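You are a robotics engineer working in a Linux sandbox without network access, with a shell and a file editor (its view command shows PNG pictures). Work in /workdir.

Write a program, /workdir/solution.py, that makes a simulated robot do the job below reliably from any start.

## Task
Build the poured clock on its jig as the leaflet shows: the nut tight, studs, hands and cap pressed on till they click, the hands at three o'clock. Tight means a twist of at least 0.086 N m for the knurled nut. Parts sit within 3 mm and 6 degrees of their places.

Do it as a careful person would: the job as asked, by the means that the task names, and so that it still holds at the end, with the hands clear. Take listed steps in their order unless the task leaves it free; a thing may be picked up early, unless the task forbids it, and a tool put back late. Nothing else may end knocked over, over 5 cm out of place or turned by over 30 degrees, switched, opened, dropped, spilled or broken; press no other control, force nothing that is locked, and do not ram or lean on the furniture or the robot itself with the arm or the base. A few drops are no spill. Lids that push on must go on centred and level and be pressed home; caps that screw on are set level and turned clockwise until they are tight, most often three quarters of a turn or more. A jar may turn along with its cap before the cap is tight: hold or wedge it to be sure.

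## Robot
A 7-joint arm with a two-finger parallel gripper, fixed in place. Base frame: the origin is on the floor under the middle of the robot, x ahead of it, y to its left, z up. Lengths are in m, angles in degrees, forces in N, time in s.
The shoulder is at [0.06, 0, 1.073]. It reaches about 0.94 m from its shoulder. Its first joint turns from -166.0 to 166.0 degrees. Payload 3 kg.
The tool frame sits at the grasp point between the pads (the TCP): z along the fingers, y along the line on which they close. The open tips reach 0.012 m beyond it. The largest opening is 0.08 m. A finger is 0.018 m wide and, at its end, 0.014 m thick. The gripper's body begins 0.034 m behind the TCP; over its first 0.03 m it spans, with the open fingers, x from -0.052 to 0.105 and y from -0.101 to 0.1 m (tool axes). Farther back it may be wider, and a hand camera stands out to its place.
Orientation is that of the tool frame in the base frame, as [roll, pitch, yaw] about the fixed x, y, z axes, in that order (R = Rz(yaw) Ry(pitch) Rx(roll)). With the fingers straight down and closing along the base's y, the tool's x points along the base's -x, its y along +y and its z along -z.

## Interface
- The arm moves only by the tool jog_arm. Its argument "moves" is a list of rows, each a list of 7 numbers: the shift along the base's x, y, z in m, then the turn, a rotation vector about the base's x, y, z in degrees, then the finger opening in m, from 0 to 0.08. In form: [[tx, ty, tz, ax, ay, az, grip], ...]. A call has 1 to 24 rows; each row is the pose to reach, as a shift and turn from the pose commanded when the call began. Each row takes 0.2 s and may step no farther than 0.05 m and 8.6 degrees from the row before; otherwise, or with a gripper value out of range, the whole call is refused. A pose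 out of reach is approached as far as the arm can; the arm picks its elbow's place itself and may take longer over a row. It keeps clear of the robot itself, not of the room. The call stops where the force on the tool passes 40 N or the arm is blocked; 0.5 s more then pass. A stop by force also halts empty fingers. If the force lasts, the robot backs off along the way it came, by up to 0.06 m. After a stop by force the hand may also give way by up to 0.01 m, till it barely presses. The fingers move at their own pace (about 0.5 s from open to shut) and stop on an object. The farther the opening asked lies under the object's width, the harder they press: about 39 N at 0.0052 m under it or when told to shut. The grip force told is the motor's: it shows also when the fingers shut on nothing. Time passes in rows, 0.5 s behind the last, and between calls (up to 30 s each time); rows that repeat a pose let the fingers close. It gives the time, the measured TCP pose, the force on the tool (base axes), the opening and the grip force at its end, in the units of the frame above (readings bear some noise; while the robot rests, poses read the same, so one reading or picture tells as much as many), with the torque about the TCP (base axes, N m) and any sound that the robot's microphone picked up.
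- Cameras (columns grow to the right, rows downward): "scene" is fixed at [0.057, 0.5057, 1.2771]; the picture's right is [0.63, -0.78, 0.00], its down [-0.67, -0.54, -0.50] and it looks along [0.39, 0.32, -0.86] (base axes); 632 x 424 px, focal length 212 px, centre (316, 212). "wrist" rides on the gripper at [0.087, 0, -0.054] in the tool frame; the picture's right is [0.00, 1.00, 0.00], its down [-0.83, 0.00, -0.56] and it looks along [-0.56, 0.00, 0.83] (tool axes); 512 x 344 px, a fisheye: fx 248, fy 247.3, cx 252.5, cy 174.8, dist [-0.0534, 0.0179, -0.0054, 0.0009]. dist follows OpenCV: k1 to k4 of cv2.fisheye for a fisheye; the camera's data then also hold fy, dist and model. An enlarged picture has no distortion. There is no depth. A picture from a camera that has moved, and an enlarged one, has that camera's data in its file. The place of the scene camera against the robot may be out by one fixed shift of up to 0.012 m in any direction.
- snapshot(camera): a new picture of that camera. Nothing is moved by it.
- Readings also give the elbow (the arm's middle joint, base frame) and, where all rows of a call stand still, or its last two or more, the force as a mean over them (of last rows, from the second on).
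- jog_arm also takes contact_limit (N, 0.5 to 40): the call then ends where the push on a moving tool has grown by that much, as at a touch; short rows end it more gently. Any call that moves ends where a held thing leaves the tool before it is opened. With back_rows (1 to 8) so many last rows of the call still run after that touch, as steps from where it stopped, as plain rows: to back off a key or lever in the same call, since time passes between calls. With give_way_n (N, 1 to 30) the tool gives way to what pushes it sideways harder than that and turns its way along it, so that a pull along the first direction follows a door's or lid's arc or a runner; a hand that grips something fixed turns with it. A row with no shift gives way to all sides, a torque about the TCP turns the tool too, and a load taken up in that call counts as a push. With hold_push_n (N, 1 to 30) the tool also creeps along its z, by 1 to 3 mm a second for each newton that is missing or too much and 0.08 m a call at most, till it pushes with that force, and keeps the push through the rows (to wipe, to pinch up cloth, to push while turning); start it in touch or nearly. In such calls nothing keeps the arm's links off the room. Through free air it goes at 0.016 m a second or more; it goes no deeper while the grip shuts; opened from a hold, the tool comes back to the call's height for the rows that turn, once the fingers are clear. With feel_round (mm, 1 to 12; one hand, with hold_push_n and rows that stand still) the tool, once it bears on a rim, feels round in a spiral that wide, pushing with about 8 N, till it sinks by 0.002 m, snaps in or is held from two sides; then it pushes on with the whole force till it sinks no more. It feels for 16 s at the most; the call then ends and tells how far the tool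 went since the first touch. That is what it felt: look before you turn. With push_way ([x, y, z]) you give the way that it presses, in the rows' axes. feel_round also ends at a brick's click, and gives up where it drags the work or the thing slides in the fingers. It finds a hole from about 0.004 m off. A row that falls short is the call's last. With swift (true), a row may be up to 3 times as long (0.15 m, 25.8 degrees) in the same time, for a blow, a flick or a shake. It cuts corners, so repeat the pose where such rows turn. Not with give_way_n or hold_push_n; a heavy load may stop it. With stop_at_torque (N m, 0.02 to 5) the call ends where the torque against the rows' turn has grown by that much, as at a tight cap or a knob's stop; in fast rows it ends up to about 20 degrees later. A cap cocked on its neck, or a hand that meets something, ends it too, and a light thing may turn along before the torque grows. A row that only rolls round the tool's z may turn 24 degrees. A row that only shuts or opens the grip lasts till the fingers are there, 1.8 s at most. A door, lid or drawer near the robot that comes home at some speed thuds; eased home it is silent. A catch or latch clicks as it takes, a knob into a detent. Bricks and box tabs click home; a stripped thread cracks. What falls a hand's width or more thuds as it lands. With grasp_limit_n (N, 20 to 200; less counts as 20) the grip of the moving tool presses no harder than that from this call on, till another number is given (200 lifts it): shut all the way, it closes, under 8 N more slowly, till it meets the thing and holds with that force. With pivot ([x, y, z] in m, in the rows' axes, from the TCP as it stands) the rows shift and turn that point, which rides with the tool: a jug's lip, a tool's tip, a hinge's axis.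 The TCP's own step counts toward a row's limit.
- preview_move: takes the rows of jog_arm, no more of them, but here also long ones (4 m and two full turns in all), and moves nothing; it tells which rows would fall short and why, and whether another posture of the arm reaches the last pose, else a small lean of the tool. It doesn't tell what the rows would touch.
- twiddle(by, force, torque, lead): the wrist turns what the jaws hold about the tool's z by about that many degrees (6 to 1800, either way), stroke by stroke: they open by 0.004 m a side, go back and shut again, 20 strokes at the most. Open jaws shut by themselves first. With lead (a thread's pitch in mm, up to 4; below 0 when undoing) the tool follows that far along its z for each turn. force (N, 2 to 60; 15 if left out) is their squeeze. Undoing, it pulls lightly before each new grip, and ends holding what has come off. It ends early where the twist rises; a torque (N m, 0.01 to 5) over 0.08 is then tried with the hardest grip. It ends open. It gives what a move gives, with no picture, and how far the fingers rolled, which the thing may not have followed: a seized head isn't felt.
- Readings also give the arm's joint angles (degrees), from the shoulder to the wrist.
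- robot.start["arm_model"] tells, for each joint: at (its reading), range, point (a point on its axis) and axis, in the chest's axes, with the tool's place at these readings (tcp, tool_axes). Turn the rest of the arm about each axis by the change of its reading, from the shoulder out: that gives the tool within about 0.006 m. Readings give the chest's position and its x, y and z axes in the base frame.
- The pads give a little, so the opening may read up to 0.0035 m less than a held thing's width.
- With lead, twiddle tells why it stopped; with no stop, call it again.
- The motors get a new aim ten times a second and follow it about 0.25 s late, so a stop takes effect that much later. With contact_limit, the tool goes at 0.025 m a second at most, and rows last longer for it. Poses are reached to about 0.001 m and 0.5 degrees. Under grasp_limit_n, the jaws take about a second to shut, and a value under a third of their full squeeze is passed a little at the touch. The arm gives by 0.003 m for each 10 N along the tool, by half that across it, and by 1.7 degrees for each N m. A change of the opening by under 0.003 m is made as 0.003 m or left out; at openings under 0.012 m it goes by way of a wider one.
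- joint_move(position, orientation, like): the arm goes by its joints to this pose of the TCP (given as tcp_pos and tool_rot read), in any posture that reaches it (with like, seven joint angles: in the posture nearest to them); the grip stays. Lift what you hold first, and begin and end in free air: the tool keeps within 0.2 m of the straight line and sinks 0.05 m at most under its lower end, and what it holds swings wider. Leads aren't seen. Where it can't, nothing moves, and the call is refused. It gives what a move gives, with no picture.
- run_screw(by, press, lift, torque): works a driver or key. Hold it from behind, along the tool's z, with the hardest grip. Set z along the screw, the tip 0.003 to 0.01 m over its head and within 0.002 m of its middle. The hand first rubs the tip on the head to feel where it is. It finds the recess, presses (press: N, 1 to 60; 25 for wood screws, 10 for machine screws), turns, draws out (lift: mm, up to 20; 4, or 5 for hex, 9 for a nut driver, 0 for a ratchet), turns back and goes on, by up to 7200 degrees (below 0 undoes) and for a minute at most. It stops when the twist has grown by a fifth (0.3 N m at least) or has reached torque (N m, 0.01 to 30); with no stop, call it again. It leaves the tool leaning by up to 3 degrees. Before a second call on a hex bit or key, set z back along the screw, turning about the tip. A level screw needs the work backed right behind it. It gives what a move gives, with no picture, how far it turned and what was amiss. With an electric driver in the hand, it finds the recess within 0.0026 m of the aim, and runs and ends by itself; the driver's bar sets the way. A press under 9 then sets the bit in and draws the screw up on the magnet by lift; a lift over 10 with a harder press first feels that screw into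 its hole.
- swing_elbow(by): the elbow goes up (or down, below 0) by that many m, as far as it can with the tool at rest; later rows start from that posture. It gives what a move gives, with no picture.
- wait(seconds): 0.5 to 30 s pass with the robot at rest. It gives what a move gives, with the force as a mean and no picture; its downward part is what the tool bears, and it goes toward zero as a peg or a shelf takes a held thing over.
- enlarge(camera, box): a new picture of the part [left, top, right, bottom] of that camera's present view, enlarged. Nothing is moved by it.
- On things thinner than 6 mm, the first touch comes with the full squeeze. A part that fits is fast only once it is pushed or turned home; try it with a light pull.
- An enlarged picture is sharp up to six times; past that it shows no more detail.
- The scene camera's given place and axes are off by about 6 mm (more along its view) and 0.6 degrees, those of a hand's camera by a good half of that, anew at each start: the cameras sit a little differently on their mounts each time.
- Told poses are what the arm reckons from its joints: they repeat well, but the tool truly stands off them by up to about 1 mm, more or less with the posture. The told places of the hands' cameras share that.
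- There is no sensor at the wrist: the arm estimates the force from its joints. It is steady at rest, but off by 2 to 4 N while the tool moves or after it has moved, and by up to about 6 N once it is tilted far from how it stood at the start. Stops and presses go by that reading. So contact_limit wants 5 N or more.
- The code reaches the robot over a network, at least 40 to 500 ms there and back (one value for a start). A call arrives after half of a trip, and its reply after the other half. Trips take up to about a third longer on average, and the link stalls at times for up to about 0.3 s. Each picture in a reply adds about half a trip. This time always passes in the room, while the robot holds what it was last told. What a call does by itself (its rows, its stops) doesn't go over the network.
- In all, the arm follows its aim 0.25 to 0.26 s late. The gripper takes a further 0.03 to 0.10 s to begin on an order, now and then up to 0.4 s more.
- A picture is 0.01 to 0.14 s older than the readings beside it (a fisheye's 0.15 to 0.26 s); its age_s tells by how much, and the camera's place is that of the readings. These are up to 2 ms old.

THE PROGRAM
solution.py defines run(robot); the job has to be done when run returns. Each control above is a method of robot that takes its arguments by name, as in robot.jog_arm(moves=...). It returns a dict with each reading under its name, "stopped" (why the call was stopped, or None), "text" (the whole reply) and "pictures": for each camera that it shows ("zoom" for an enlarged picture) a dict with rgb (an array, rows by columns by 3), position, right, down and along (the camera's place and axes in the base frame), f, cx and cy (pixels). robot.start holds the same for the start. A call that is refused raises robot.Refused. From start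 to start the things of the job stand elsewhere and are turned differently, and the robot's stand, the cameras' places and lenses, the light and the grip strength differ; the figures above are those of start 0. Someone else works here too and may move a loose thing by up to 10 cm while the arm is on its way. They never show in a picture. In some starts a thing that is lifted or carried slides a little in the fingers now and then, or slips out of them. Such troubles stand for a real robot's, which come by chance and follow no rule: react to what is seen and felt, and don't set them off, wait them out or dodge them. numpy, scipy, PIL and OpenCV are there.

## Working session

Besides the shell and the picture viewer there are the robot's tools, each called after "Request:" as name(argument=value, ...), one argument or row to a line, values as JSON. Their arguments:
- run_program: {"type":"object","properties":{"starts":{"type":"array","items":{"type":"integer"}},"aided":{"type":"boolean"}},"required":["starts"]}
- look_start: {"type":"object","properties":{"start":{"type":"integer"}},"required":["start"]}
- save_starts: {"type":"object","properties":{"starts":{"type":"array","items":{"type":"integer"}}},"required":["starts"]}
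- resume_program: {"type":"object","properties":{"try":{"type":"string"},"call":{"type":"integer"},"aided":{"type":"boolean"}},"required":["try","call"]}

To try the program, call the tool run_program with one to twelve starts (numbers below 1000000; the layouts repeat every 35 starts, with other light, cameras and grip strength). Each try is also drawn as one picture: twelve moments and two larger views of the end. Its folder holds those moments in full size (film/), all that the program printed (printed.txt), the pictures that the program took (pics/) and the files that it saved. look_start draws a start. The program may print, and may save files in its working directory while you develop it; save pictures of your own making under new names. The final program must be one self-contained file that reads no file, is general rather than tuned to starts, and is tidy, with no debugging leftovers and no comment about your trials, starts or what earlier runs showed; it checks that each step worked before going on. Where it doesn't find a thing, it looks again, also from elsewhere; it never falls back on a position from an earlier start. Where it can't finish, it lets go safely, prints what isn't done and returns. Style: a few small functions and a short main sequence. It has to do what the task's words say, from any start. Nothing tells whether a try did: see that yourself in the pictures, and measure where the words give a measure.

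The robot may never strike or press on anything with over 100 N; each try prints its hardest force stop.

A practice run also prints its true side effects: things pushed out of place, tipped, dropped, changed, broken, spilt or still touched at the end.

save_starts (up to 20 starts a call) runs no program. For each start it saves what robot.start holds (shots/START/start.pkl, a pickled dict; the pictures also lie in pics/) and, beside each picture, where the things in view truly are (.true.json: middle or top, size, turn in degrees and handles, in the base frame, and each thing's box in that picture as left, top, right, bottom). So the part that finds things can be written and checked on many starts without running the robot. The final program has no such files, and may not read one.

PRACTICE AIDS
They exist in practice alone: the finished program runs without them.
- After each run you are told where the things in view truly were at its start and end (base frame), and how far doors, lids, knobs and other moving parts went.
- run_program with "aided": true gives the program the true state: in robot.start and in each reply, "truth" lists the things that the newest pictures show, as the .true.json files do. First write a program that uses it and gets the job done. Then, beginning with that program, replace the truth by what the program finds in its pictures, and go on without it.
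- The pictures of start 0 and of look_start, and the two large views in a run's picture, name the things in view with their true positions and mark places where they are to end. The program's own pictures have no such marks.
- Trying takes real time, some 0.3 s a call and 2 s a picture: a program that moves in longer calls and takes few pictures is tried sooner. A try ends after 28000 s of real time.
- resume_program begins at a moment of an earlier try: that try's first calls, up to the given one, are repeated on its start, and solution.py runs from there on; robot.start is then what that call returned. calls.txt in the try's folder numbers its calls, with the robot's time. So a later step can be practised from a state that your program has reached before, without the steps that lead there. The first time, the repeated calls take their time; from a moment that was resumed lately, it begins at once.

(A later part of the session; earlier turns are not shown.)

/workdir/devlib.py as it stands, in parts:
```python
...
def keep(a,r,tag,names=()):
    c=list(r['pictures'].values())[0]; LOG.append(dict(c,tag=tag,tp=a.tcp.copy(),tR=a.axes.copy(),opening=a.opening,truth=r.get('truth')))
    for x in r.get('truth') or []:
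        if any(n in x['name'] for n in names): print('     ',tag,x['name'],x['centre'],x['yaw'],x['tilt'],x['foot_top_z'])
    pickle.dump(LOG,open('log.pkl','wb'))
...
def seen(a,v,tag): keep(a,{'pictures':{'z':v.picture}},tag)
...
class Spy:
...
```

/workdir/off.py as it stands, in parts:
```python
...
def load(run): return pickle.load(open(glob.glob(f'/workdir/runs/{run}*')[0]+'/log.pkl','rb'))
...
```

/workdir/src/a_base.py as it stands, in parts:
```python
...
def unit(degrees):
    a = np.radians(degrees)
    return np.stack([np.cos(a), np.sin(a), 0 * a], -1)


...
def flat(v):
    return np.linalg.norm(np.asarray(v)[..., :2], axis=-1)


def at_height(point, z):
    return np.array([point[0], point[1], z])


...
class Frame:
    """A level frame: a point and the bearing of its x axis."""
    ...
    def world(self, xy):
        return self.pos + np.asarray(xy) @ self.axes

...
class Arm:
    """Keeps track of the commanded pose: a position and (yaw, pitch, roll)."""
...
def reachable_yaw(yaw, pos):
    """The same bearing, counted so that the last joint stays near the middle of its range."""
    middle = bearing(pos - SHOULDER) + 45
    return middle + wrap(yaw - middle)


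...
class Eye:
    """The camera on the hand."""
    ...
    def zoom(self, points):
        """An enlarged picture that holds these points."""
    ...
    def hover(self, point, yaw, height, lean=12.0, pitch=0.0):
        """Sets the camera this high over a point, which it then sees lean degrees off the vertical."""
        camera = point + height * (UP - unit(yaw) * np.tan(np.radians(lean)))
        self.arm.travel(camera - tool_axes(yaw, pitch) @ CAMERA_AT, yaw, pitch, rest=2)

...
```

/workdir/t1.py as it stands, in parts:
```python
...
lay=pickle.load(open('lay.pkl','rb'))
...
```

View /workdir/pics/m.png

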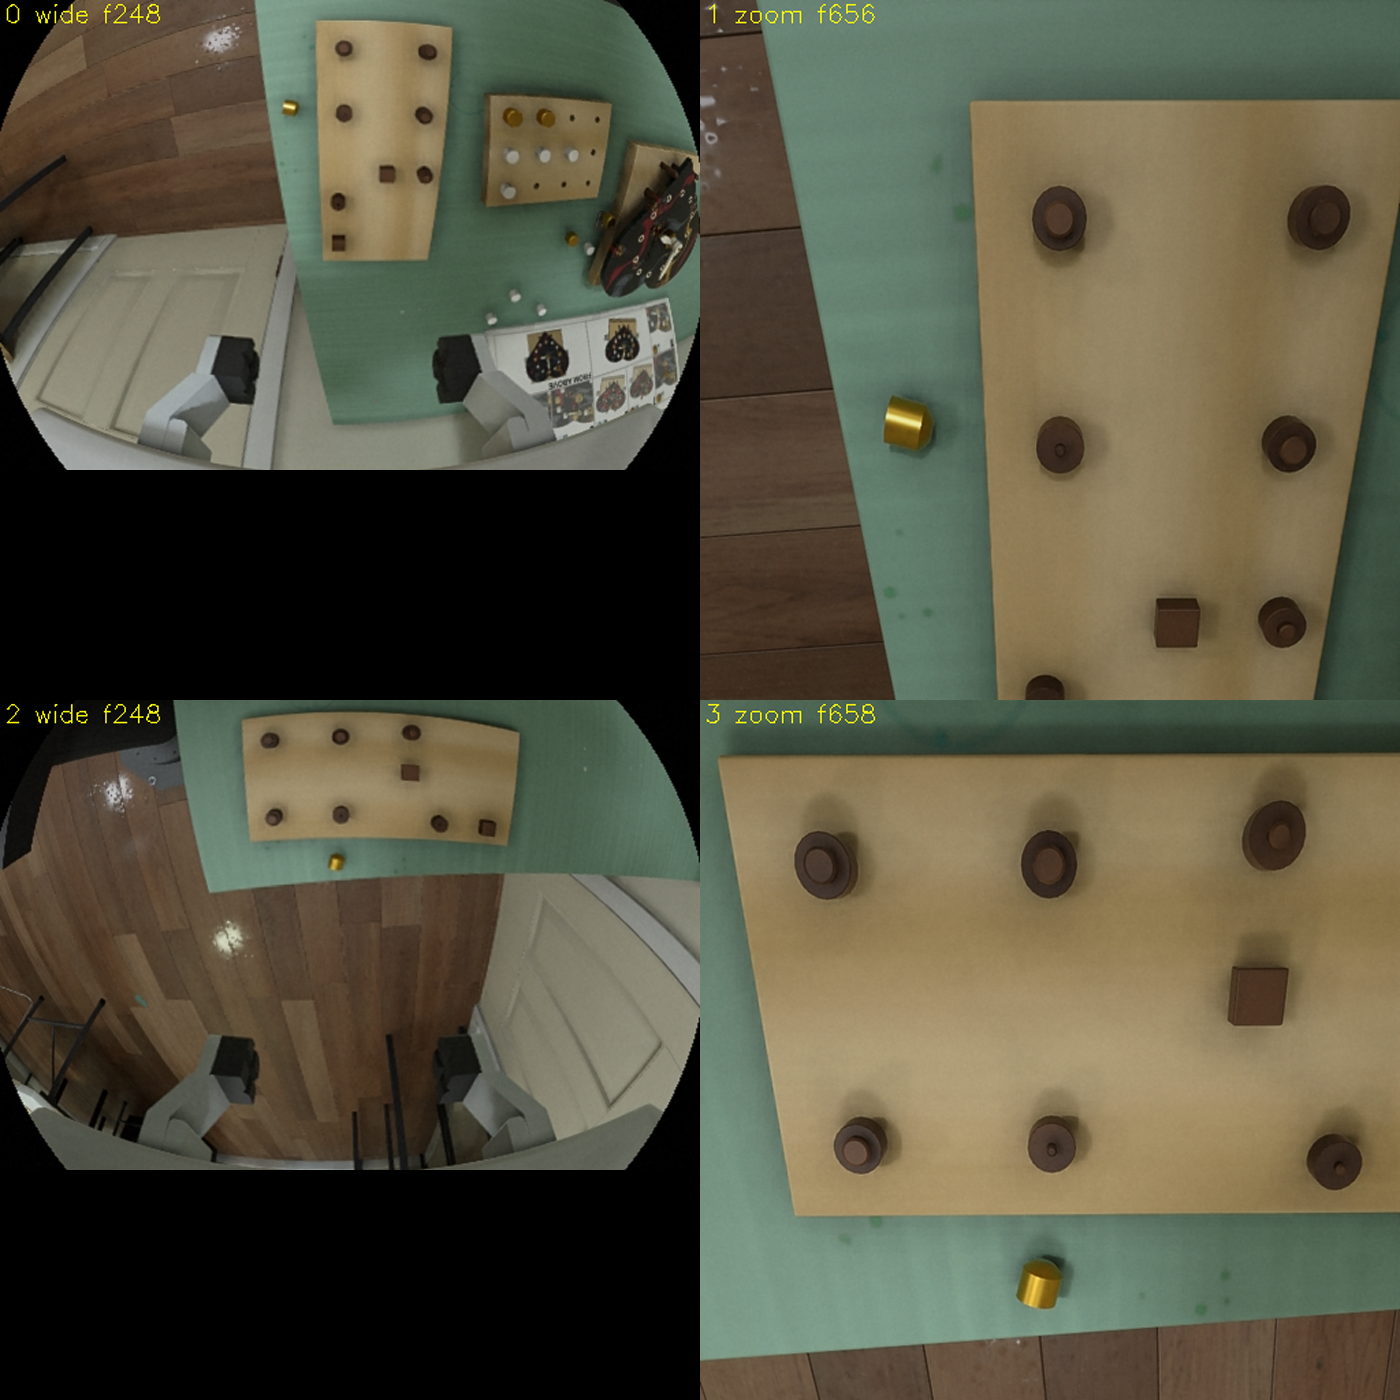

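```bash
cd /workdir
cat t1.py; cat m7.py; cat x4.py; cat lay.py | head -40; python - <<'EOF'
import pickle,json,glob
L=pickle.load(open('/workdir/lay.pkl','rb')); print(type(L)); 
print(L if len(str(L))<1500 else str(L)[:1500])
for f in sorted(glob.glob('/workdir/shots/8/pics/*.true.json')):
    d=json.load(open(f)); print(f); 
    for t in (d if isinstance(d,list) else d.get('things',d)): print(t)
EOF
```

```text
exec(open('src/a_base.py').read())
import pickle,json
np.set_printoptions(precision=3,suppress=True,linewidth=200)
print(tool_axes(0),tool_axes(0,20),tool_axes(90,0,40))
lay=pickle.load(open('lay.pkl','rb'))
def chroma(rgb):
    l=np.log(rgb+8); return l[...,0]-l[...,1],l[...,2]-l[...,1]
def disk(r):
    y,x=np.mgrid[-r:r+1,-r:r+1]; return np.hypot(x,y)
for s in range(20):
    d=pickle.load(open(f'shots/{s}/start.pkl','rb')); v=View(d['pictures']['scene'])
    im,P=v.plan(Frame([0.06,0,0.756]),1.1,0.005); im=cv2.GaussianBlur(im,(0,0),0.7); a,b=chroma(im)
    green=(a<-0.1)&(im[...,1]>40); g=np.median(a[green]),np.median(b[green])
    wood=(a-g[0]>0.25)&(b-g[1]<-0.05)&(im[...,0]>0.8*np.median(im[...,1][green]))
    r=disk(36); inner=(r<16)/(r<16).sum(); outer=((r>25)&(r<36))/((r>25)&(r<36)).sum()
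    sc=cv2.filter2D(wood*1.,-1,inner-outer)+0.5*cv2.filter2D(green*1.,-1,outer-inner)
    k=np.unravel_index(sc.argmax(),sc.shape); far=flat(P-P[k])>0.15
    j=flat(P-lay[s]['J'])<0.02
    print(s,np.round(g,2),im[green].mean(0).round(),'wood',np.round([np.median(a[j])-g[0],np.median(b[j])-g[1]],2),sc.max().round(2),sc[far].max().round(2),(P[k]-lay[s]['J'])[:2])
from geo import *
L=load('006')[:7]+load('012')[:16]; cal=np.load('cal0.npy'); O=[]
H=np.array([0.1499,0.677,0.78]); a=np.radians(-60.7+30*np.arange(12)); P=np.r_[[H],H+0.06*np.c_[np.cos(a),np.sin(a),0*a]]
for i,c in enumerate(L):
    for j,X in enumerate(P):
        uv=proj(c,X,cal)
        if 25<uv.min() and uv.max()<487:
            C,r,e=circle(c,X,0.0046 if j else 0.0062,cal,0.0013)
            if e<1e-4: O.append((i,j,proj(c,C,cal)))
print(len(O),[round(c['f']) for c in L[:8]])
for free in (0,1):
    def res(x):
        Q=x[8:].reshape(-1,3)
        return np.r_[np.concatenate([(proj(L[i],Q[j],x[:6])+x[6:8]*1e3*free-uv)/L[i]['f']*170*(1 if i<7 else 1) for i,j,uv in O]),(x[10::3].mean()-0.78)*1e5,x[6:8]*1e-3]
    s=least_squares(res,np.r_[cal,0,0,P.ravel()],x_scale=1e-3); print(s.x[:3]*1e3,np.degrees(s.x[3:6]),s.x[6:8]*1e3,np.std(s.fun))
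    r=s.fun[:-3].reshape(-1,2)
    print(np.array([r[[o[0]==i for o in O]].mean(0) for i in range(len(L))]).round(2).T)
    if free: np.save('cal0b.npy',s.x[:8])
def res(x):
    Q=x[6:].reshape(-1,3)
    return np.r_[np.concatenate([(proj(L[i],Q[j],x[:6])-0.5-uv)/L[i]['f']*170 for i,j,uv in O]),(x[8::3].mean()-0.78)*1e5]
s=least_squares(res,np.r_[cal,P.ravel()],x_scale=1e-3); print('-0.5',s.x[:6].round(7).tolist(),np.degrees(s.x[3:6]),np.std(s.fun),s.x[6:9])
HEART=np.concatenate([disc(0.0625,-0.004,0.004,at=(s*0.04419,0.02919)) for s in (-1,1)]+[np.array([[0,-0.10339,-0.004],[0,-0.10339,0.004]])])
def run(robot):
    a,e=begin(robot); N=('heart',); a.angles=np.array([135,0,80.]); a.grip=0; robot=a.robot
    def shot(t):
        brief(a,t); keep(a,robot.enlarge(camera='wrist',box=[170,80,370,330]),t,N)
    V=[]
    for box in ([192,0,312,110],[192,220,312,340]):
        keep(a,robot.enlarge(camera='wrist',box=box),'in'); V.append(View(LOG[-1],CAL0))
    p,A=V[0].tool(); B=np.array([A[:,0]*np.sign(A[:,0]@np.cross(A[:,2],UP)),A[:,2],A[:,1]*np.sign(A[2,1])]).T
    def model(v): return placed([HEART+[0,0.083,0]],p+B@v[:3],B@turned(*v[3:]))
    v,q=fit(V,model,np.zeros(6),dark,[0.002,0.004,0.001,1,1,5],(0.006,0.003,0.001,0.0006))
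    hole=p+B@v[:3]+B@turned(*v[3:])@[0,0.083,0]; h=(hole-p)@A; print(v,q,h)
    S=np.array([0.3072,0.5196,0])
    def pose(z,s,w,back=0):
        ang=np.array([135-v[5],0,90-s]); return at_height(S,z)-tool_axes(*ang)@h-back*unit(45),ang,w
    a.move(*pose(0.828,10,0),step=0.005,rest=2); shot('above')
    a.follow([pose(0.828-0.0215*k/16,10+6*max(0,k-3)/13,0) for k in list(range(1,17))+[16]]); shot('on')
    a.follow([pose(0.8065,16,w) for w in (0.012,0.012,0.016,0.02,0.02)]); shot('ajar')
    a.follow([pose(0.8065,16,w) for w in list(np.linspace(0.024,0.06,10))+[0.06]]); shot('open')
    a.move(*pose(0.8065,16,0.08,0.045),step=0.004,rest=1); shot('back')
    a.move(a.pos+0.08*UP); seen(a,e.look(at_height(S,0.785),0.11,135,0.22),'top'); a.move(rest=1); brief(a,'end',N)
from geo import *
import json
from mont import mont
ims=[];out={}
for s in range(20):
    d=pickle.load(open(f'shots/{s}/start.pkl','rb')); c=d['pictures']['scene']; T=json.load(open(f'shots/{s}/pics/000_scene.true.json'))['things']
    f=[t for t in T if 'heart' in t['name']][0]; rw=[t for t in T if 'rubber' in t['name']][0]
    C=(np.array(f['centre'])+rw['centre'])/2; C[2]=0.756; yaw=rw['yaw']-180
    im,X=rect(c,C,0.6,0.002,yaw=yaw); v=cv2.GaussianBlur(im,(0,0),1).astype(float)+1
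    wood=((v[...,0]-v[...,1])/v.sum(2)>0.01)&((v[...,1]-v[...,2])/v.sum(2)>0.05)&(v[...,0]>90)
    wood=cv2.morphologyEx(wood.astype(np.uint8),cv2.MORPH_CLOSE,np.ones((3,3)))
    best=None
    for k in cv2.findContours(wood,cv2.RETR_EXTERNAL,cv2.CHAIN_APPROX_SIMPLE)[0]:
        (x,y),(w,h),a=cv2.minAreaRect(k); e=abs(min(w,h)*2-170)+abs(max(w,h)*2-190)+np.hypot(x-280,y-290)*0.3
        if best is None or e<best[0]: best=(e,x,y,(a+45)%90-45,cv2.boxPoints(((x,y),(w,h),a)))
    J=X[int(best[2]),int(best[1])]; jy=yaw-best[3]; im=im[:,:,::-1].copy(); cv2.polylines(im,[best[4].astype(int)],True,(0,0,255))
    Rz=Rot.from_euler('z',jy,degrees=True).as_matrix(); b=((np.array([0.06,0,0])-J)@Rz)[:2]
    cv2.putText(im,str(s),(5,130),0,1,(0,255,255),2); ims.append(im[100:500])
    mv=[t for t in T if 'movement' in t['name']][0]
    print(s,'jig',J[:2].round(3),round(jy),'face rel',((np.array(f['centre'])-J)@Rz)[:2].round(3),round((f['yaw']-jy+180)%360-180),'base rel',b.round(3),'mv',((np.array(mv['centre'])-J)@Rz)[:2].round(3),'rw',((np.array(rw['centre'])-J)@Rz)[:2].round(3),round(yaw-jy))
    out[s]=dict(J=J,jy=jy,F=np.array(f['centre']),fy=f['yaw'],model=d['arm_model'],q=d['joint angles'])
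pickle.dump(out,open('lay.pkl','wb')); mont('pics/m.png',ims,4,480,320)
<class 'dict'>
{0: {'J': array([0.30109978, 0.51599999, 0.756     ]), 'jy': -44.91438293457031, 'F': array([0.145, 0.674, 0.776]), 'fy': -61.0, 'model': {'at': [0.99, -24.04, 0.46, 140.41, 0.21, 63.71, 1.29], 'range': [[-164.0, 164.0], [-99.0, 99.0], [-164.0, 164.0], [6.0, 174.0], [-164.0, 164.0], [-33.0, 179.0], [-209.0, 119.0]], 'point': [[0.06, 0.0, 0.0], [0.06, 0.0, 0.0], [-0.0687, -0.0022, 0.2886], [0.0066, -0.0003, 0.3222], [0.3872, 0.0088, 0.2256], [0.3872, 0.0088, 0.2256], [0.475, 0.0108, 0.1184]], 'axis': [[0.0, 0.0, 1.0], [-0.0173, 0.9999, 0.0], [-0.4073, -0.007, 0.9133], [-0.0246, 0.9997, -0.0033], [0.8957, 0.0206, -0.4442], [-0.023, 0.9997, -0.0001], [-0.0014, -0.0001, -1.0]], 'slides': [False, False, False, False, False, False, False], 'tcp': [0.4749, 0.0108, 0.0184], 'tool_axes': [[-1.0, -0.0005, 0.0014], [-0.0005, 1.0, -0.0001], [-0.0014, -0.0001, -1.0]]}, 'q': [1.0, -24.0, 0.5, 140.4, 0.2, 63.7, 1.3]}, 1: {'J': array([0.27854678, 0.6929665 , 0.756     ]), 'jy': -45.0702018737793, 'F': array([0.114, 0.82 , 0.776]), 'fy': -63.0, 'model': {'at': [71.51, -17.45, 14.24, 146.7, 5.51, 50.37, 81.58], 'range': [[-164.0, 164.0], [-99.0, 99.0], [-164.0, 164.0], [6.0, 174.0], [-164.0, 164.0], [-33.0, 179.0], [-209.0, 119.0]], 'point': [[0.06, 0.0, 0.0], [0.06, 0.0, 0.0], [0.0299, -0.0899, 0.3015], [0.0349, -0.0111, 0.3254], [0.0779, 0.3345, 0.1438], [0.0779, 0.3345, 0.1438], [0.0907, 0.4215, 0.0368]], 'axis': [[0.0, 0.0, 1.0], [-0.9484, 0.3172, 0.0], [-0.0951, -0.2844, 0.954], [-0.9937,
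/workdir/shots/8/pics/000_scene.true.json
{'name': 'clock movement', 'centre': [0.473, -0.116, 0.769], 'size': [0.056, 0.076, 0.058], 'yaw': -158.0, 'tilt': 0, 'foot_top_z': [0.74, 0.798], 'box': [265, 302, 287, 325]}
{'name': 'heart clock face', 'centre': [0.725, -0.002, 0.776], 'size': [0.213, 0.195, 0.008], 'yaw': -110.0, 'tilt': 0, 'foot_top_z': [0.772, 0.78], 'box': [143, 283, 217, 320]}
{'name': 'rubber washer', 'centre': [0.225, -0.34, 0.758], 'size': [0.028, 0.028, 0.003], 'yaw': 48.0, 'tilt': 0, 'foot_top_z': [0.757, 0.76], 'box': [371, 292, 380, 298]}
{'name': 'gold hour stud', 'centre': [0.54, -0.322, 0.747], 'size': [0.015, 0.015, 0.016], 'yaw': 45.0, 'tilt': 90, 'foot_top_z': [0.739, 0.756]}
{'name': 'gold hour stud', 'centre': [0.419, -0.338, 0.755], 'size': [0.015, 0.015, 0.016], 'yaw': 47.0, 'tilt': 0, 'foot_top_z': [0.747, 0.763]}
{'name': 'gold hour stud', 'centre': [0.396, -0.362, 0.755], 'size': [0.015, 0.015, 0.016], 'yaw': 47.0, 'tilt': 0, 'foot_top_z': [0.747, 0.763]}
{'name': 'gold hour stud', 'centre': [0.373, -0.386, 0.755], 'size': [0.015, 0.015, 0.016], 'yaw': 47.0, 'tilt': 0, 'foot_top_z': [0.747, 0.763]}
{'name': 'white hour stud', 'centre': [0.531, -0.428, 0.748], 'size': [0.012, 0.012, 0.016], 'yaw': -119.0, 'tilt': 0, 'foot_top_z': [0.74, 0.756]}
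{'name': 'white hour stud', 'centre': [0.622, -0.373, 0.748], 'size': [0.012, 0.012, 0.016], 'yaw': 93.0, 'tilt': 0, 'foot_top_z': [0.74, 0.756]}
{'name': 'white hour stud', 'centre': [0.42, -0.384, 0.755], 'size': [0.012, 0.012, 0.016], 'yaw': 47.0, 'tilt': 0, 'foot_top_z': [0.747, 0.763]}
{'name': 'white hour stud', 'centre': [0.546, -0.489, 0.748], 'size': [0.012, 0.012, 0.016], 'yaw': 93.0, 'tilt': 0, 'foot_top_z': [0.74, 0.756]}
{'name': 'white hour stud', 'centre': [0.489, -0.359, 0.755], 'size': [0.012, 0.012, 0.016], 'yaw': 47.0, 'tilt': 0, 'foot_top_z': [0.747, 0.763]}
{'name': 'white hour stud', 'centre': [0.467, -0.383, 0.755], 'size': [0.012, 0.012, 0.016], 'yaw': 47.0, 'tilt': 0, 'foot_top_z': [0.747, 0.763]}
{'name': 'white hour stud', 'centre': [0.454, -0.459, 0.748], 'size': [0.012, 0.012, 0.016], 'yaw': -127.0, 'tilt': 0, 'foot_top_z': [0.74, 0.756]}
{'name': 'white hour stud', 'centre': [0.46, -0.513, 0.748], 'size': [0.012, 0.012, 0.016], 'yaw': 37.0, 'tilt': 0, 'foot_top_z': [0.74, 0.756]}
{'name': 'knurled nut', 'centre': [0.263, -0.374, 0.761], 'size': [0.022, 0.022, 0.008], 'yaw': 48.0, 'tilt': 0, 'foot_top_z': [0.757, 0.765]}
/workdir/shots/8/pics/000_wrist.true.json
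{'name': 'clock movement', 'centre': [0.473, -0.116, 0.769], 'size': [0.056, 0.076, 0.058], 'yaw': -158.0, 'tilt': 0, 'foot_top_z': [0.74, 0.798], 'box': [249, 66, 314, 122]}
{'name': 'heart clock face', 'centre': [0.725, -0.002, 0.776], 'size': [0.213, 0.195, 0.008], 'yaw': -110.0, 'tilt': 0, 'foot_top_z': [0.772, 0.78], 'box': [269, 202, 371, 278]}
{'name': 'rubber washer', 'centre': [0.225, -0.34, 0.758], 'size': [0.028, 0.028, 0.003], 'yaw': 48.0, 'tilt': 0, 'foot_top_z': [0.757, 0.76], 'box': [88, -69, 124, -39]}
{'name': 'gold hour stud', 'centre': [0.54, -0.322, 0.747], 'size': [0.015, 0.015, 0.016], 'yaw': 45.0, 'tilt': 90, 'foot_top_z': [0.739, 0.756], 'box': [132, 141, 143, 153]}
{'name': 'gold hour stud', 'centre': [0.419, -0.338, 0.755], 'size': [0.015, 0.015, 0.016], 'yaw': 47.0, 'tilt': 0, 'foot_top_z': [0.747, 0.763], 'box': [105, 64, 119, 78]}
{'name': 'gold hour stud', 'centre': [0.396, -0.362, 0.755], 'size': [0.015, 0.015, 0.016], 'yaw': 47.0, 'tilt': 0, 'foot_top_z': [0.747, 0.763], 'box': [89, 52, 103, 66]}
{'name': 'gold hour stud', 'centre': [0.373, -0.386, 0.755], 'size': [0.015, 0.015, 0.016], 'yaw': 47.0, 'tilt': 0, 'foot_top_z': [0.747, 0.763], 'box': [75, 40, 90, 55]}
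{'name': 'white hour stud', 'centre': [0.531, -0.428, 0.748], 'size': [0.012, 0.012, 0.016], 'yaw': -119.0, 'tilt': 0, 'foot_top_z': [0.74, 0.756], 'box': [80, 139, 89, 149]}
{'name': 'white hour stud', 'centre': [0.622, -0.373, 0.748], 'size': [0.012, 0.012, 0.016], 'yaw': 93.0, 'tilt': 0, 'foot_top_z': [0.74, 0.756], 'box': [120, 184, 128, 193]}
{'name': 'white hour stud', 'centre': [0.42, -0.384, 0.755], 'size': [0.012, 0.012, 0.016], 'yaw': 47.0, 'tilt': 0, 'foot_top_z': [0.747, 0.763], 'box': [81, 72, 92, 83]}
{'name': 'white hour stud', 'centre': [0.546, -0.489, 0.748], 'size': [0.012, 0.012, 0.016], 'yaw': 93.0, 'tilt': 0, 'foot_top_z': [0.74, 0.756], 'box': [61, 150, 68, 158]}
{'name': 'white hour stud', 'centre': [0.489, -0.359, 0.755], 'size': [0.012, 0.012, 0.016], 'yaw': 47.0, 'tilt': 0, 'foot_top_z': [0.747, 0.763], 'box': [103, 114, 114, 125]}
{'name': 'white hour stud', 'centre': [0.467, -0.383, 0.755], 'size': [0.012, 0.012, 0.016], 'yaw': 47.0, 'tilt': 0, 'foot_top_z': [0.747, 0.763], 'box': [88, 101, 99, 112]}
{'name': 'white hour stud', 'centre': [0.454, -0.459, 0.748], 'size': [0.012, 0.012, 0.016], 'yaw': -127.0, 'tilt': 0, 'foot_top_z': [0.74, 0.756], 'box': [56, 100, 66, 110]}
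{'name': 'white hour stud', 'centre': [0.46, -0.513, 0.748], 'size': [0.012, 0.012, 0.016], 'yaw': 37.0, 'tilt': 0, 'foot_top_z': [0.74, 0.756], 'box': [39, 107, 48, 117]}
{'name': 'knurled nut', 'centre': [0.263, -0.374, 0.761], 'size': [0.022, 0.022, 0.008], 'yaw': 48.0, 'tilt': 0, 'foot_top_z': [0.757, 0.765], 'box': [70, -38, 100, -11]}
```

```bash
cd /workdir && python - <<'EOF'
import pickle
L=pickle.load(open('lay.pkl','rb'))
tab={tuple(round(x,1) for x in v['q']):(round(v['J'][0],3),round(v['J'][1],3),round(v['jy'])) for v in L.values()}
print(len(tab))
open('laytab.py','w').write('LAY='+repr([([float(x) for x in v['F'][:2]],[round(float(v['J'][0]),3),round(float(v['J'][1]),3),round(v['jy'])]) for v in L.values()])+'\n')
for s,v in L.items(): print(s,v['J'][:2].round(3),round(v['jy']),v['q'])
EOF
cat > x11.py <<'EOF'
def run(robot):
    a=Arm(Spy(robot)); a.angles[0]=reachable_yaw(a.angles[0],a.pos); e=Eye(a); T=[]; rb=a.robot
    def merge(tr):
        for x in tr or []:
            if not any(x['name']==y['name'] and flat(np.array(x['centre'])-y['centre'])<0.01 for y in T): T.append(x)
    def get(n): return [x for x in T if n in x['name']]
    merge(robot.start['truth'])
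    f=get('heart')[0]; j=min(LAY,key=lambda l:flat(np.array(l[0])-f['centre'][:2]))[1]; J=Frame([j[0],j[1],0.758],j[2]); up=J.yaw+90
    def wide(tag):
        r=rb.snapshot(camera='wrist'); merge(r.get('truth')); keep(a,r,tag)
    def look(tag,*args,**kw): seen(a,e.look(*args,**kw),tag)
    circle=unit(np.arange(0,360,30.))
    e.hover(J.pos,up,0.32,5,20); wide('jigwide'); seen(a,e.zoom(J.pos+0.14*circle),'jig')
    e.hover(J.world([-0.24,-0.03]),up,0.32,5,20); wide('facewide')
    F=Frame(at_height(f['centre'],0.78),f['yaw']); H=F.world([0,0.00585])
    seen(a,e.zoom(H+0.12*circle),'face')
    for dy,h,p,l in ((0,0.2,20,0),(90,0.16,0,20),(-90,0.16,0,20),(0,0.14,0,25)): look('cal',H,0.07,up+dy,h,l,p)
    look('nest',J.pos,0.11,up,0.22,5,20)
    m=get('movement')[0]; M=Frame(at_height(m['centre'],0.756),m['yaw']).world([0,-0.01])
    look('move',M,0.065,up,0.17); look('move',M,0.065,up+60,0.15,25)
    e.hover(J.world([0.25,0.0]),up,0.32,5,20); wide('rightwide')
    for y in (-0.1,0.1): seen(a,e.zoom(J.world([0.25,y])+0.17*circle),'right')
    for n in ('rubber','brass','nut','cap','hour hand','minute'):
        for x in get(n): look(n,np.array(x['centre']),0.04 if n in('hour hand','minute') else 0.022,up,0.12)
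    S=get('stud'); S=[x for x in S if 'rack' not in x['name']]
    loose=[x for x in S if x['centre'][2]<0.7535]; racked=[x for x in S if x['centre'][2]>=0.7535]
    for x in loose+racked[:1]+racked[-1:]: look(x['name'],np.array(x['centre']),0.022,up,0.12)
    pickle.dump(T,open('truth.pkl','wb')); print(len(T),len(S),a.reply['time_s'])
EOF
cat src/a_base.py src/b_fit.py devlib.py laytab.py x11.py > solution.py
```

```text
20
0 [0.301 0.516] -45 [1.0, -24.0, 0.5, 140.4, 0.2, 63.7, 1.3]
1 [0.279 0.693] -45 [71.5, -17.4, 14.2, 146.7, 5.5, 50.4, 81.6]
2 [0.698 0.249] -90 [3.9, -14.1, 0.7, 129.4, 0.3, 64.7, 4.5]
3 [0.64  0.129] -90 [6.4, -25.4, -47.0, 139.7, -21.2, 60.0, -26.8]
4 [0.263 0.491] -44 [53.7, -16.9, -3.9, 139.1, -1.3, 57.7, 50.7]
5 [0.308 0.596] -45 [33.3, -15.0, 1.2, 138.5, 0.4, 56.5, 34.3]
6 [0.644 0.221] -90 [53.5, -4.6, 0.6, 122.6, 0.1, 62.0, 54.2]
7 [0.677 0.144] -90 [-4.4, -27.1, -0.8, 143.8, -0.3, 63.3, -4.9]
8 [ 0.594 -0.233] -134 [11.3, -15.5, -31.2, 144.5, -10.5, 49.4, -12.1]
9 [0.261 0.544] -45 [28.7, -4.3, 0.2, 135.1, 0.0, 49.3, 28.9]
10 [0.762 0.204] -91 [34.0, -20.1, 0.2, 147.9, 0.1, 52.3, 34.1]
11 [0.262 0.547] -45 [69.0, -7.2, 0.2, 139.0, 0.0, 48.3, 69.2]
12 [0.263 0.628] -45 [69.7, -15.0, 0.3, 146.7, 0.1, 48.3, 69.9]
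13 [0.242 0.606] -45 [22.2, -35.9, -0.2, 149.8, -0.1, 66.1, 22.0]
14 [0.271 0.485] -45 [55.1, -3.7, 0.2, 123.7, -0.1, 60.1, 55.3]
15 [0.156 0.584] -46 [53.6, -7.5, 0.8, 124.2, 0.1, 63.3, 54.3]
16 [0.571 0.253] -90 [-4.6, -17.0, -1.3, 141.9, -0.4, 55.0, -5.6]
17 [0.275 0.705] -45 [49.8, -18.4, 0.2, 136.3, 0.1, 62.1, 50.0]
18 [ 0.575 -0.166] -135 [-73.1, -10.4, -2.1, 140.7, -0.5, 49.8, -74.9]
19 [0.275 0.622] -45 [73.6, -22.8, 0.6, 144.8, 0.3, 58.0, 74.0]
```

Request:
run_program(
  starts=[1,5,8,11,13,17],
  aided=true,
)

```text
start 1: the program ran to its end; ended at 103 s after 83 calls; force stops 0; side effects: none; picture: runs/023_start1/film.png
truly, at the start (base frame, m): clock movement middle [0.283, 0.473, 0.769], turned -103.0 degrees; heart clock face middle [0.114, 0.82, 0.776], turned -63.0 degrees; rubber washer middle [0.441, 0.384, 0.758], turned 146.0 degrees; brass washer middle [0.491, 0.351, 0.758], turned 146.0 degrees; gold hour stud middle [0.349, 0.624, 0.752], turned -108.0 degrees; gold hour stud middle [0.328, 0.538, 0.748], turned -94.0 degrees; gold hour stud middle [0.416, 0.534, 0.755], turned 135.0 degrees; gold hour stud middle [0.439, 0.511, 0.755], turned 135.0 degrees; knurled nut middle [0.469, 0.426, 0.761], turned 146.0 degrees; hour hand middle [0.506, 0.461, 0.76], turned -34.0 degrees; minute hand middle [0.578, 0.472, 0.76], turned -34.0 degrees; centre cap middle [0.519, 0.392, 0.763], turned 146.0 degrees
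truly, at the end (base frame, m): clock movement middle [0.283, 0.473, 0.769], turned -103.0 degrees; heart clock face middle [0.114, 0.82, 0.776], turned -63.0 degrees; rubber washer middle [0.441, 0.384, 0.758], turned 146.0 degrees; brass washer middle [0.491, 0.351, 0.758], turned 146.0 degrees; gold hour stud middle [0.349, 0.624, 0.752], turned -108.0 degrees; gold hour stud middle [0.328, 0.538, 0.748], turned -94.0 degrees; gold hour stud middle [0.416, 0.534, 0.755], turned 135.0 degrees; gold hour stud middle [0.439, 0.511, 0.755], turned 135.0 degrees; white hour stud middle [0.393, 0.604, 0.755], turned 135.0 degrees; white hour stud middle [0.416, 0.581, 0.755], turned 135.0 degrees; white hour stud middle [0.439, 0.558, 0.755], turned 135.0 degrees; white hour stud middle [0.463, 0.534, 0.755], turned 135.0 degrees; white hour stud middle [0.42, 0.707, 0.748], turned 77.0 degrees; white hour stud middle [0.46, 0.716, 0.748], turned 103.0 degrees; white hour stud middle [0.452, 0.665, 0.748], turned 135.0 degrees; white hour stud middle [0.526, 0.595, 0.748], turned 111.0 degrees
  # 2 jog_arm 3.6 [0.2877, 0.6948, 0.9986] w 0.08  {'out of reach, approached as far as the arm can': 'row 9 (row 9: the arm is stretched; short by 0.028 m and 4.0 degrees)'}
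  # 5 jog_arm 5.8 [0.2854, 0.6961, 0.9987] w 0.08  {'out of reach, approached as far as the arm can': 'row 1 (row 1: the arm is stretched; short by 0.039 m and 1.0 degrees)'}
  # 8 jog_arm 8.0 [0.2842, 0.697, 0.9971] w 0.08  {'out of reach, approached as far as the arm can': 'row 1 (row 1: the arm is stretched; short by 0.037 m and 1.0 degrees)'}
  # 10 jog_arm 9.6 [0.276, 0.7, 0.9918] w 0.08  {'out of reach, approached as far as the arm can': 'row 1 (row 1: the arm is stretched; short by 0.012 m and 4.0 degrees)'}
  # 14 jog_arm 17.0 [0.1373, 0.8041, 0.8847] w 0.08  {'out of reach, approached as far as the arm can': 'row 2 (row 2: the arm is stretched; short by 0.005 m and 7.0 degrees)'}
  # 16 jog_arm 20.6 [0.2625, 0.7428, 0.8939] w 0.08  {'out of reach, approached as far as the arm can': 'row 9 (row 9: the arm is stretched; short by 0.017 m and 8.0 degrees)'}
  # 64 jog_arm 81.4 [0.4403, 0.708, 0.8601] w 0.08  {'out of reach, approached as far as the arm can': 'row 4 (row 4: the arm is stretched; short by 0.01 m and 0.0 degrees)'}
  # 65 jog_arm 82.7 [0.44, 0.709, 0.8591] w 0.08  {'out of reach, approached as far as the arm can': 'row 1 (row 1: the arm is stretched; short by 0.032 m and 0.0 degrees)'}
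  # 67 jog_arm 84.9 [0.4403, 0.7092, 0.8587] w 0.08  {'out of reach, approached as far as the arm can': 'row 1 (row 1: the arm is stretched; short by 0.04 m and 0.0 degrees)'}
  # 68 jog_arm 86.1 [0.44, 0.7094, 0.8588] w 0.08  {'out of reach, approached as far as the arm can': 'row 1 (row 1: the arm is stretched; short by 0.03 m and 0.0 degrees)'}
  # 70 jog_arm 88.0 [0.4415, 0.7087, 0.8582] w 0.08  {'out of reach, approached as far as the arm can': 'row 1 (row 1: the arm is stretched; short by 0.026 m and 0.0 degrees)'}
  # 71 jog_arm 89.3 [0.4435, 0.7073, 0.8551] w 0.08  {'out of reach, approached as far as the arm can': 'row 1 (row 1: the arm is stretched; short by 0.031 m and 0.0 degrees)'}
  # 73 jog_arm 91.4 [0.5048, 0.6708, 0.8587] w 0.08  {'out of reach, approached as far as the arm can': 'row 3 (row 3: the arm is stretched; short by 0.037 m and 0.0 degrees)'}
  # 74 jog_arm 92.6 [0.5277, 0.6575, 0.8421] w 0.08  {'out of reach, approached as far as the arm can': 'row 1 (row 1: the arm is stretched; short by 0.011 m and 0.0 degrees)'}
20 12 102.2

start 5: the program crashed; ended at 1 s after 2 calls; force stops 0; side effects: none; picture: runs/023_start5/film.png
truly, at the start (base frame, m): clock movement middle [0.192, 0.476, 0.769], turned 17.0 degrees; heart clock face middle [0.063, 0.765, 0.776], turned -48.0 degrees; rubber washer middle [0.42, 0.262, 0.758], turned 126.0 degrees; brass washer middle [0.455, 0.214, 0.758], turned 126.0 degrees; gold hour stud middle [0.379, 0.471, 0.755], turned 131.0 degrees; gold hour stud middle [0.401, 0.447, 0.755], turned 131.0 degrees; gold hour stud middle [0.423, 0.422, 0.755], turned 131.0 degrees; gold hour stud middle [0.444, 0.397, 0.755], turned 131.0 degrees; white hour stud middle [0.405, 0.665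, 0.748], turned -121.0 degrees; white hour stud middle [0.483, 0.536, 0.748], turned 45.0 degrees; white hour stud middle [0.522, 0.518, 0.748], turned -63.0 degrees; white hour stud middle [0.545, 0.491, 0.748], turned 66.0 degrees; white hour stud middle [0.474, 0.615, 0.748], turned -6.0 degrees; white hour stud middle [0.453, 0.637, 0.748], turned -139.0 degrees; white hour stud middle [0.523, 0.572, 0.748], turned 167.0 degrees; knurled nut middle [0.46, 0.292, 0.761], turned 126.0 degrees
truly, at the end (base frame, m): clock movement middle [0.192, 0.476, 0.769], turned 17.0 degrees; heart clock face middle [0.063, 0.765, 0.776], turned -48.0 degrees; rubber washer middle [0.42, 0.262, 0.758], turned 126.0 degrees; brass washer middle [0.455, 0.214, 0.758], turned 126.0 degrees; gold hour stud middle [0.379, 0.471, 0.755], turned 131.0 degrees; gold hour stud middle [0.401, 0.447, 0.755], turned 131.0 degrees; gold hour stud middle [0.423, 0.422, 0.755], turned 131.0 degrees; gold hour stud middle [0.444, 0.397, 0.755], turned 131.0 degrees; white hour stud middle [0.405, 0.665, 0.748], turned -121.0 degrees; white hour stud middle [0.483, 0.536, 0.748], turned 45.0 degrees; white hour stud middle [0.522, 0.518, 0.748], turned -63.0 degrees; white hour stud middle [0.545, 0.491, 0.748], turned 66.0 degrees; white hour stud middle [0.474, 0.615, 0.748], turned -6.0 degrees; white hour stud middle [0.453, 0.637, 0.748], turned -139.0 degrees; white hour stud middle [0.523, 0.572, 0.748], turned 167.0 degrees; knurled nut middle [0.46, 0.292, 0.761], turned 126.0 degrees
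Traceback (most recent call last):
  File "solution.py", line 368, in run
    e.hover(J.pos,up,0.32,5,20); wide('jigwide'); seen(a,e.zoom(J.pos+0.14*circle),'jig')
    ~~~~~~~^^^^^^^^^^^^^^^^^^^^
  File "solution.py", line 212, in hover
    self.arm.travel(camera - tool_axes(yaw, pitch) @ CAMERA_AT, yaw, pitch, rest=2)
    ~~~~~~~~~~~~~~~^^^^^^^^^^^^^^^^^^^^^^^^^^^^^^^^^^^^^^^^^^^^^^^^^^^^^^^^^^^^^^^^
  File "solution.py", line 125, in travel
    return self.move(pos, angles, grip, rest=rest)
           ~~~~~~~~~^^^^^^^^^^^^^^^^^^^^^^^^^^^^^^
  File "solution.py", line 114, in move
    return self.follow([(self.pos + (pos - self.pos) * s, self.angles + (angles - self.angles) * s, grip)
           ~~~~~~~~~~~^^^^^^^^^^^^^^^^^^^^^^^^^^^^^^^^^^^^^^^^^^^^^^^^^^^^^^^^^^^^^^^^^^^^^^^^^^^^^^^^^^^
  File "solution.py", line 100, in follow
    reply = self.read(self.robot.jog_arm(moves=np.array(rows).tolist(), **options))
                      ~~~~~~~~~~~~~~~~~~^^^^^^^^^^^^^^^^^^^^^^^^^^^^^^^^^^^^^^^^^^
  File "solution.py", line 345, in g
    r=f(**kw); s.n+=1
Refused: 0.0801 is not a number from 0 to 0.08

start 8: the program ran to its end; ended at 78 s after 71 calls; force stops 0; side effects: none; picture: runs/023_start8/film.png
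truly, at the start (base frame, m): clock movement middle [0.473, -0.116, 0.769], turned -158.0 degrees; heart clock face middle [0.725, -0.002, 0.776], turned -110.0 degrees; rubber washer middle [0.225, -0.34, 0.758], turned 48.0 degrees; gold hour stud middle [0.54, -0.322, 0.747], turned 45.0 degrees; gold hour stud middle [0.419, -0.338, 0.755], turned 47.0 degrees; gold hour stud middle [0.396, -0.362, 0.755], turned 47.0 degrees; gold hour stud middle [0.373, -0.386, 0.755], turned 47.0 degrees; white hour stud middle [0.531, -0.428, 0.748], turned -119.0 degrees; white hour stud middle [0.622, -0.373, 0.748], turned 93.0 degrees; white hour stud middle [0.42, -0.384, 0.755], turned 47.0 degrees; white hour stud middle [0.546, -0.489, 0.748], turned 93.0 degrees; white hour stud middle [0.489, -0.359, 0.755], turned 47.0 degrees; white hour stud middle [0.467, -0.383, 0.755], turned 47.0 degrees; white hour stud middle [0.454, -0.459, 0.748], turned -127.0 degrees; white hour stud middle [0.46, -0.513, 0.748], turned 37.0 degrees; knurled nut middle [0.263, -0.374, 0.761], turned 48.0 degrees
truly, at the end (base frame, m): clock movement middle [0.473, -0.116, 0.769], turned -158.0 degrees; heart clock face middle [0.725, -0.002, 0.776], turned -110.0 degrees; rubber washer middle [0.225, -0.34, 0.758], turned 48.0 degrees; gold hour stud middle [0.54, -0.322, 0.747], turned 45.0 degrees; gold hour stud middle [0.419, -0.338, 0.755], turned 47.0 degrees; gold hour stud middle [0.396, -0.362, 0.755], turned 47.0 degrees; gold hour stud middle [0.373, -0.386, 0.755], turned 47.0 degrees; white hour stud middle [0.531, -0.428, 0.748], turned -119.0 degrees; white hour stud middle [0.622, -0.373, 0.748], turned 93.0 degrees; white hour stud middle [0.42, -0.384,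 0.755], turned 47.0 degrees; white hour stud middle [0.546, -0.489, 0.748], turned 93.0 degrees; white hour stud middle [0.489, -0.359, 0.755], turned 47.0 degrees; white hour stud middle [0.467, -0.383, 0.755], turned 47.0 degrees; white hour stud middle [0.454, -0.459, 0.748], turned -127.0 degrees; white hour stud middle [0.46, -0.513, 0.748], turned 37.0 degrees; minute hand middle [0.293, -0.488, 0.76], turned -132.0 degrees
17 12 78.2

start 11: the program ran to its end; ended at 98 s after 72 calls; force stops 0; side effects: none; picture: runs/023_start11/film.png
truly, at the start (base frame, m): clock movement middle [0.117, 0.465, 0.769], turned 76.0 degrees; heart clock face middle [0.03, 0.668, 0.776], turned -53.0 degrees; rubber washer middle [0.41, 0.219, 0.758], turned 140.0 degrees; brass washer middle [0.456, 0.18, 0.758], turned 140.0 degrees; gold hour stud middle [0.23, 0.375, 0.748], turned -88.0 degrees; gold hour stud middle [0.393, 0.416, 0.755], turned 135.0 degrees; gold hour stud middle [0.416, 0.393, 0.755], turned 135.0 degrees; gold hour stud middle [0.439, 0.369, 0.755], turned 135.0 degrees; white hour stud middle [0.412, 0.578, 0.748], turned -140.0 degrees; white hour stud middle [0.416, 0.439, 0.755], turned 135.0 degrees; white hour stud middle [0.435, 0.528, 0.748], turned 91.0 degrees; white hour stud middle [0.573, 0.401, 0.748], turned 112.0 degrees; white hour stud middle [0.505, 0.505, 0.748], turned -152.0 degrees; white hour stud middle [0.399, 0.543, 0.748], turned 25.0 degrees; white hour stud middle [0.552, 0.462, 0.748], turned 45.0 degrees; white hour stud middle [0.486, 0.416, 0.755], turned 135.0 degrees
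truly, at the end (base frame, m): clock movement middle [0.064, 0.531, 0.769], turned 90.0 degrees; heart clock face middle [0.03, 0.668, 0.776], turned -53.0 degrees; gold hour stud middle [0.23, 0.375, 0.748], turned -88.0 degrees; gold hour stud middle [0.393, 0.416, 0.755], turned 135.0 degrees; gold hour stud middle [0.416, 0.393, 0.755], turned 135.0 degrees; gold hour stud middle [0.439, 0.369, 0.755], turned 135.0 degrees; white hour stud middle [0.412, 0.578, 0.748], turned -140.0 degrees; white hour stud middle [0.416, 0.439, 0.755], turned 135.0 degrees; white hour stud middle [0.435, 0.528, 0.748], turned 91.0 degrees; white hour stud middle [0.573, 0.401, 0.748], turned 112.0 degrees; white hour stud middle [0.505, 0.505, 0.748], turned -152.0 degrees; white hour stud middle [0.399, 0.543, 0.748], turned 25.0 degrees; white hour stud middle [0.552, 0.462, 0.748], turned 45.0 degrees; white hour stud middle [0.486, 0.416, 0.755], turned 135.0 degrees; hour hand middle [0.483, 0.288, 0.76], turned -40.0 degrees; minute hand middle [0.555, 0.291, 0.76], turned -40.0 degrees
17 12 97.1

start 13: the program ran to its end; ended at 80 s after 68 calls; force stops 0; side effects: none; picture: runs/023_start13/film.png
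truly, at the start (base frame, m): clock movement middle [0.104, 0.485, 0.769], turned -84.0 degrees; heart clock face middle [0.028, 0.738, 0.776], turned -83.0 degrees; rubber washer middle [0.344, 0.264, 0.758], turned 132.0 degrees; brass washer middle [0.384, 0.22, 0.758], turned 132.0 degrees; gold hour stud middle [0.275, 0.489, 0.748], turned -92.0 degrees; gold hour stud middle [0.267, 0.377, 0.748], turned -164.0 degrees; gold hour stud middle [0.333, 0.416, 0.748], turned -4.0 degrees; gold hour stud middle [0.404, 0.405, 0.755], turned 135.0 degrees; white hour stud middle [0.357, 0.498, 0.755], turned 135.0 degrees; white hour stud middle [0.332, 0.555, 0.748], turned 167.0 degrees; white hour stud middle [0.404, 0.451, 0.755], turned 135.0 degrees; white hour stud middle [0.427, 0.428, 0.755], turned 135.0 degrees; white hour stud middle [0.371, 0.618, 0.748], turned 3.0 degrees; white hour stud middle [0.419, 0.573, 0.748], turned -138.0 degrees; white hour stud middle [0.427, 0.475, 0.755], turned 135.0 degrees; white hour stud middle [0.451, 0.451, 0.755], turned 135.0 degrees
truly, at the end (base frame, m): clock movement middle [0.104, 0.485, 0.769], turned -84.0 degrees; heart clock face middle [0.028, 0.738, 0.776], turned -83.0 degrees; rubber washer middle [0.344, 0.264, 0.758], turned 132.0 degrees; gold hour stud middle [0.275, 0.489, 0.748], turned -92.0 degrees; gold hour stud middle [0.333, 0.416, 0.748], turned -4.0 degrees; gold hour stud middle [0.404, 0.405, 0.755], turned 135.0 degrees; white hour stud middle [0.357, 0.498, 0.755], turned 135.0 degrees; white hour stud middle [0.332, 0.555, 0.748], turned 167.0 degrees; white hour stud middle [0.404, 0.451, 0.755], turned 135.0 degrees; white hour stud middle [0.427, 0.428, 0.755], turned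 135.0 degrees; white hour stud middle [0.371, 0.618, 0.748], turned 3.0 degrees; white hour stud middle [0.419, 0.573, 0.748], turned -138.0 degrees; white hour stud middle [0.427, 0.475, 0.755], turned 135.0 degrees; white hour stud middle [0.451, 0.451, 0.755], turned 135.0 degrees; knurled nut middle [0.381, 0.298, 0.761], turned 132.0 degrees; minute hand middle [0.498, 0.316, 0.76], turned -48.0 degrees
  # 5 jog_arm 6.2 [0.139, 0.7287, 0.9982] w 0.08  {'out of reach, approached as far as the arm can': 'row 5 (row 5: the arm is stretched; short by 0.041 m and 0.0 degrees)'}
  # 8 jog_arm 7.4 [0.1344, 0.7314, 0.9891] w 0.08  {'out of reach, approached as far as the arm can': 'row 1 (row 1: the arm is stretched; short by 0.032 m and 0.0 degrees)'}
16 12 79.3

start 17: the program ran to its end; ended at 71 s after 75 calls; force stops 0; side effects: none; picture: runs/023_start17/film.png
truly, at the start (base frame, m): clock movement middle [0.168, 0.56, 0.769], turned -135.0 degrees; heart clock face middle [0.078, 0.813, 0.776], turned -58.0 degrees; rubber washer middle [0.373, 0.331, 0.758], turned 130.0 degrees; brass washer middle [0.412, 0.286, 0.758], turned 130.0 degrees; gold hour stud middle [0.297, 0.571, 0.748], turned 83.0 degrees; gold hour stud middle [0.356, 0.612, 0.747], turned 45.0 degrees; gold hour stud middle [0.325, 0.465, 0.748], turned -166.0 degrees; gold hour stud middle [0.439, 0.511, 0.755], turned 135.0 degrees; white hour stud middle [0.375, 0.758, 0.748], turned -110.0 degrees; white hour stud middle [0.416, 0.581, 0.755], turned 135.0 degrees; white hour stud middle [0.439, 0.558, 0.755], turned 135.0 degrees; white hour stud middle [0.46, 0.705, 0.748], turned 41.0 degrees; white hour stud middle [0.403, 0.675, 0.748], turned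 130.0 degrees; white hour stud middle [0.463, 0.581, 0.755], turned 135.0 degrees; white hour stud middle [0.483, 0.661, 0.748], turned 34.0 degrees; knurled nut middle [0.411, 0.364, 0.761], turned 130.0 degrees
truly, at the end (base frame, m): clock movement middle [0.168, 0.56, 0.769], turned -135.0 degrees; heart clock face middle [0.078, 0.813, 0.776], turned -58.0 degrees; rubber washer middle [0.373, 0.331, 0.758], turned 130.0 degrees; gold hour stud middle [0.297, 0.571, 0.748], turned 83.0 degrees; gold hour stud middle [0.356, 0.612, 0.747], turned 45.0 degrees; gold hour stud middle [0.439, 0.511, 0.755], turned 135.0 degrees; white hour stud middle [0.375, 0.758, 0.748], turned -110.0 degrees; white hour stud middle [0.416, 0.581, 0.755], turned 135.0 degrees; white hour stud middle [0.439, 0.558, 0.755], turned 135.0 degrees; white hour stud middle [0.529, 0.594, 0.748], turned -125.0 degrees; white hour stud middle [0.46, 0.705, 0.748], turned 41.0 degrees; white hour stud middle [0.403, 0.675, 0.748], turned 130.0 degrees; white hour stud middle [0.463, 0.581, 0.755], turned 135.0 degrees; white hour stud middle [0.483, 0.661, 0.748], turned 34.0 degrees; knurled nut middle [0.411, 0.364, 0.761], turned 130.0 degrees; hour hand middle [0.457, 0.387, 0.76], turned -50.0 degrees
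7 m and 1.0 degrees)'}
  # 8 jog_arm 5.2 [0.298, 0.6926, 1.0043] w 0.08  {'out of reach, approached as far as the arm can': 'row 1 (row 1: the arm is stretched; short by 0.039 m and 1.0 degrees)'}
  # 10 jog_arm 7.1 [0.2262, 0.735, 0.9677] w 0.08  {'out of reach, approached as far as the arm can': 'row 5 (row 5: the arm is stretched; short by 0.023 m and 7.0 degrees)'}
  # 14 jog_arm 13.9 [0.1015, 0.8046, 0.8795] w 0.08  {'out of reach, approached as far as the arm can': 'row 5 (row 5: the arm is stretched; short by 0.005 m and 8.0 degrees)'}
  # 16 jog_arm 16.4 [0.2303, 0.7609, 0.8916] w 0.08  {'out of reach, approached as far as the arm can': 'row 6 (row 6: the arm is stretched; short by 0.025 m and 7.0 degrees)'}
  # 52 jog_arm 51.8 [0.4062, 0.7307, 0.8599] w 0.08  {'out of reach, approached as far as the arm can': 'row 6 (row 6: the arm is stretched; short by 0.029 m and 0.0 degrees)'}
  # 53 jog_arm 52.8 [0.4059, 0.731, 0.859] w 0.08  {'out of reach, approached as far as the arm can': 'row 1 (row 1: the arm is stretched; short by 0.042 m and 0.0 degrees)'}
  # 55 jog_arm 54.1 [0.4061, 0.7315, 0.8592] w 0.08  {'out of reach, approached as far as the arm can': 'row 1 (row 1: the arm is stretched; short by 0.032 m and 0.0 degrees)'}
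  # 56 jog_arm 54.9 [0.4076, 0.7309, 0.8579] w 0.08  {'out of reach, approached as far as the arm can': 'row 1 (row 1: the arm is stretched; short by 0.035 m and 0.0 degrees)'}
  # 58 jog_arm 56.5 [0.4258, 0.7229, 0.8595] w 0.08  {'out of reach, approached as far as the arm can': 'row 1 (row 1: the arm is stretched; short by 0.021 m and 0.0 degrees)'}
  # 59 jog_arm 57.5 [0.4301, 0.7206, 0.8479] w 0.08  {'out of reach, approached as far as the arm can': 'row 1 (row 1: the arm is stretched; short by 0.013 m and 0.0 degrees)'}
  # 62 jog_arm 59.2 [0.433, 0.7186, 0.8601] w 0.08  {'out of reach, approached as far as the arm can': 'row 1 (row 1: the arm is stretched; short by 0.029 m and 0.0 degrees)'}
  # 63 jog_arm 60.0 [0.4378, 0.7171, 0.8578] w 0.08  {'out of reach, approached as far as the arm can': 'row 1 (row 1: the arm is stretched; short by 0.03 m and 0.0 degrees)'}
  # 65 jog_arm 62.4 [0.5449, 0.6505, 0.8593] w 0.08  {'out of reach, approached as far as the arm can': 'row 4 (row 4: the arm is stretched; short by 0.03 m and 0.0 degrees)'}
  # 66 jog_arm 63.9 [0.5535, 0.6435, 0.845] w 0.08  {'out of reach, approached as far as the arm can': 'row 1 (row 1: the arm is stretched; short by 0.01 m and 0.0 degrees)'}
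17 12 71.1
```

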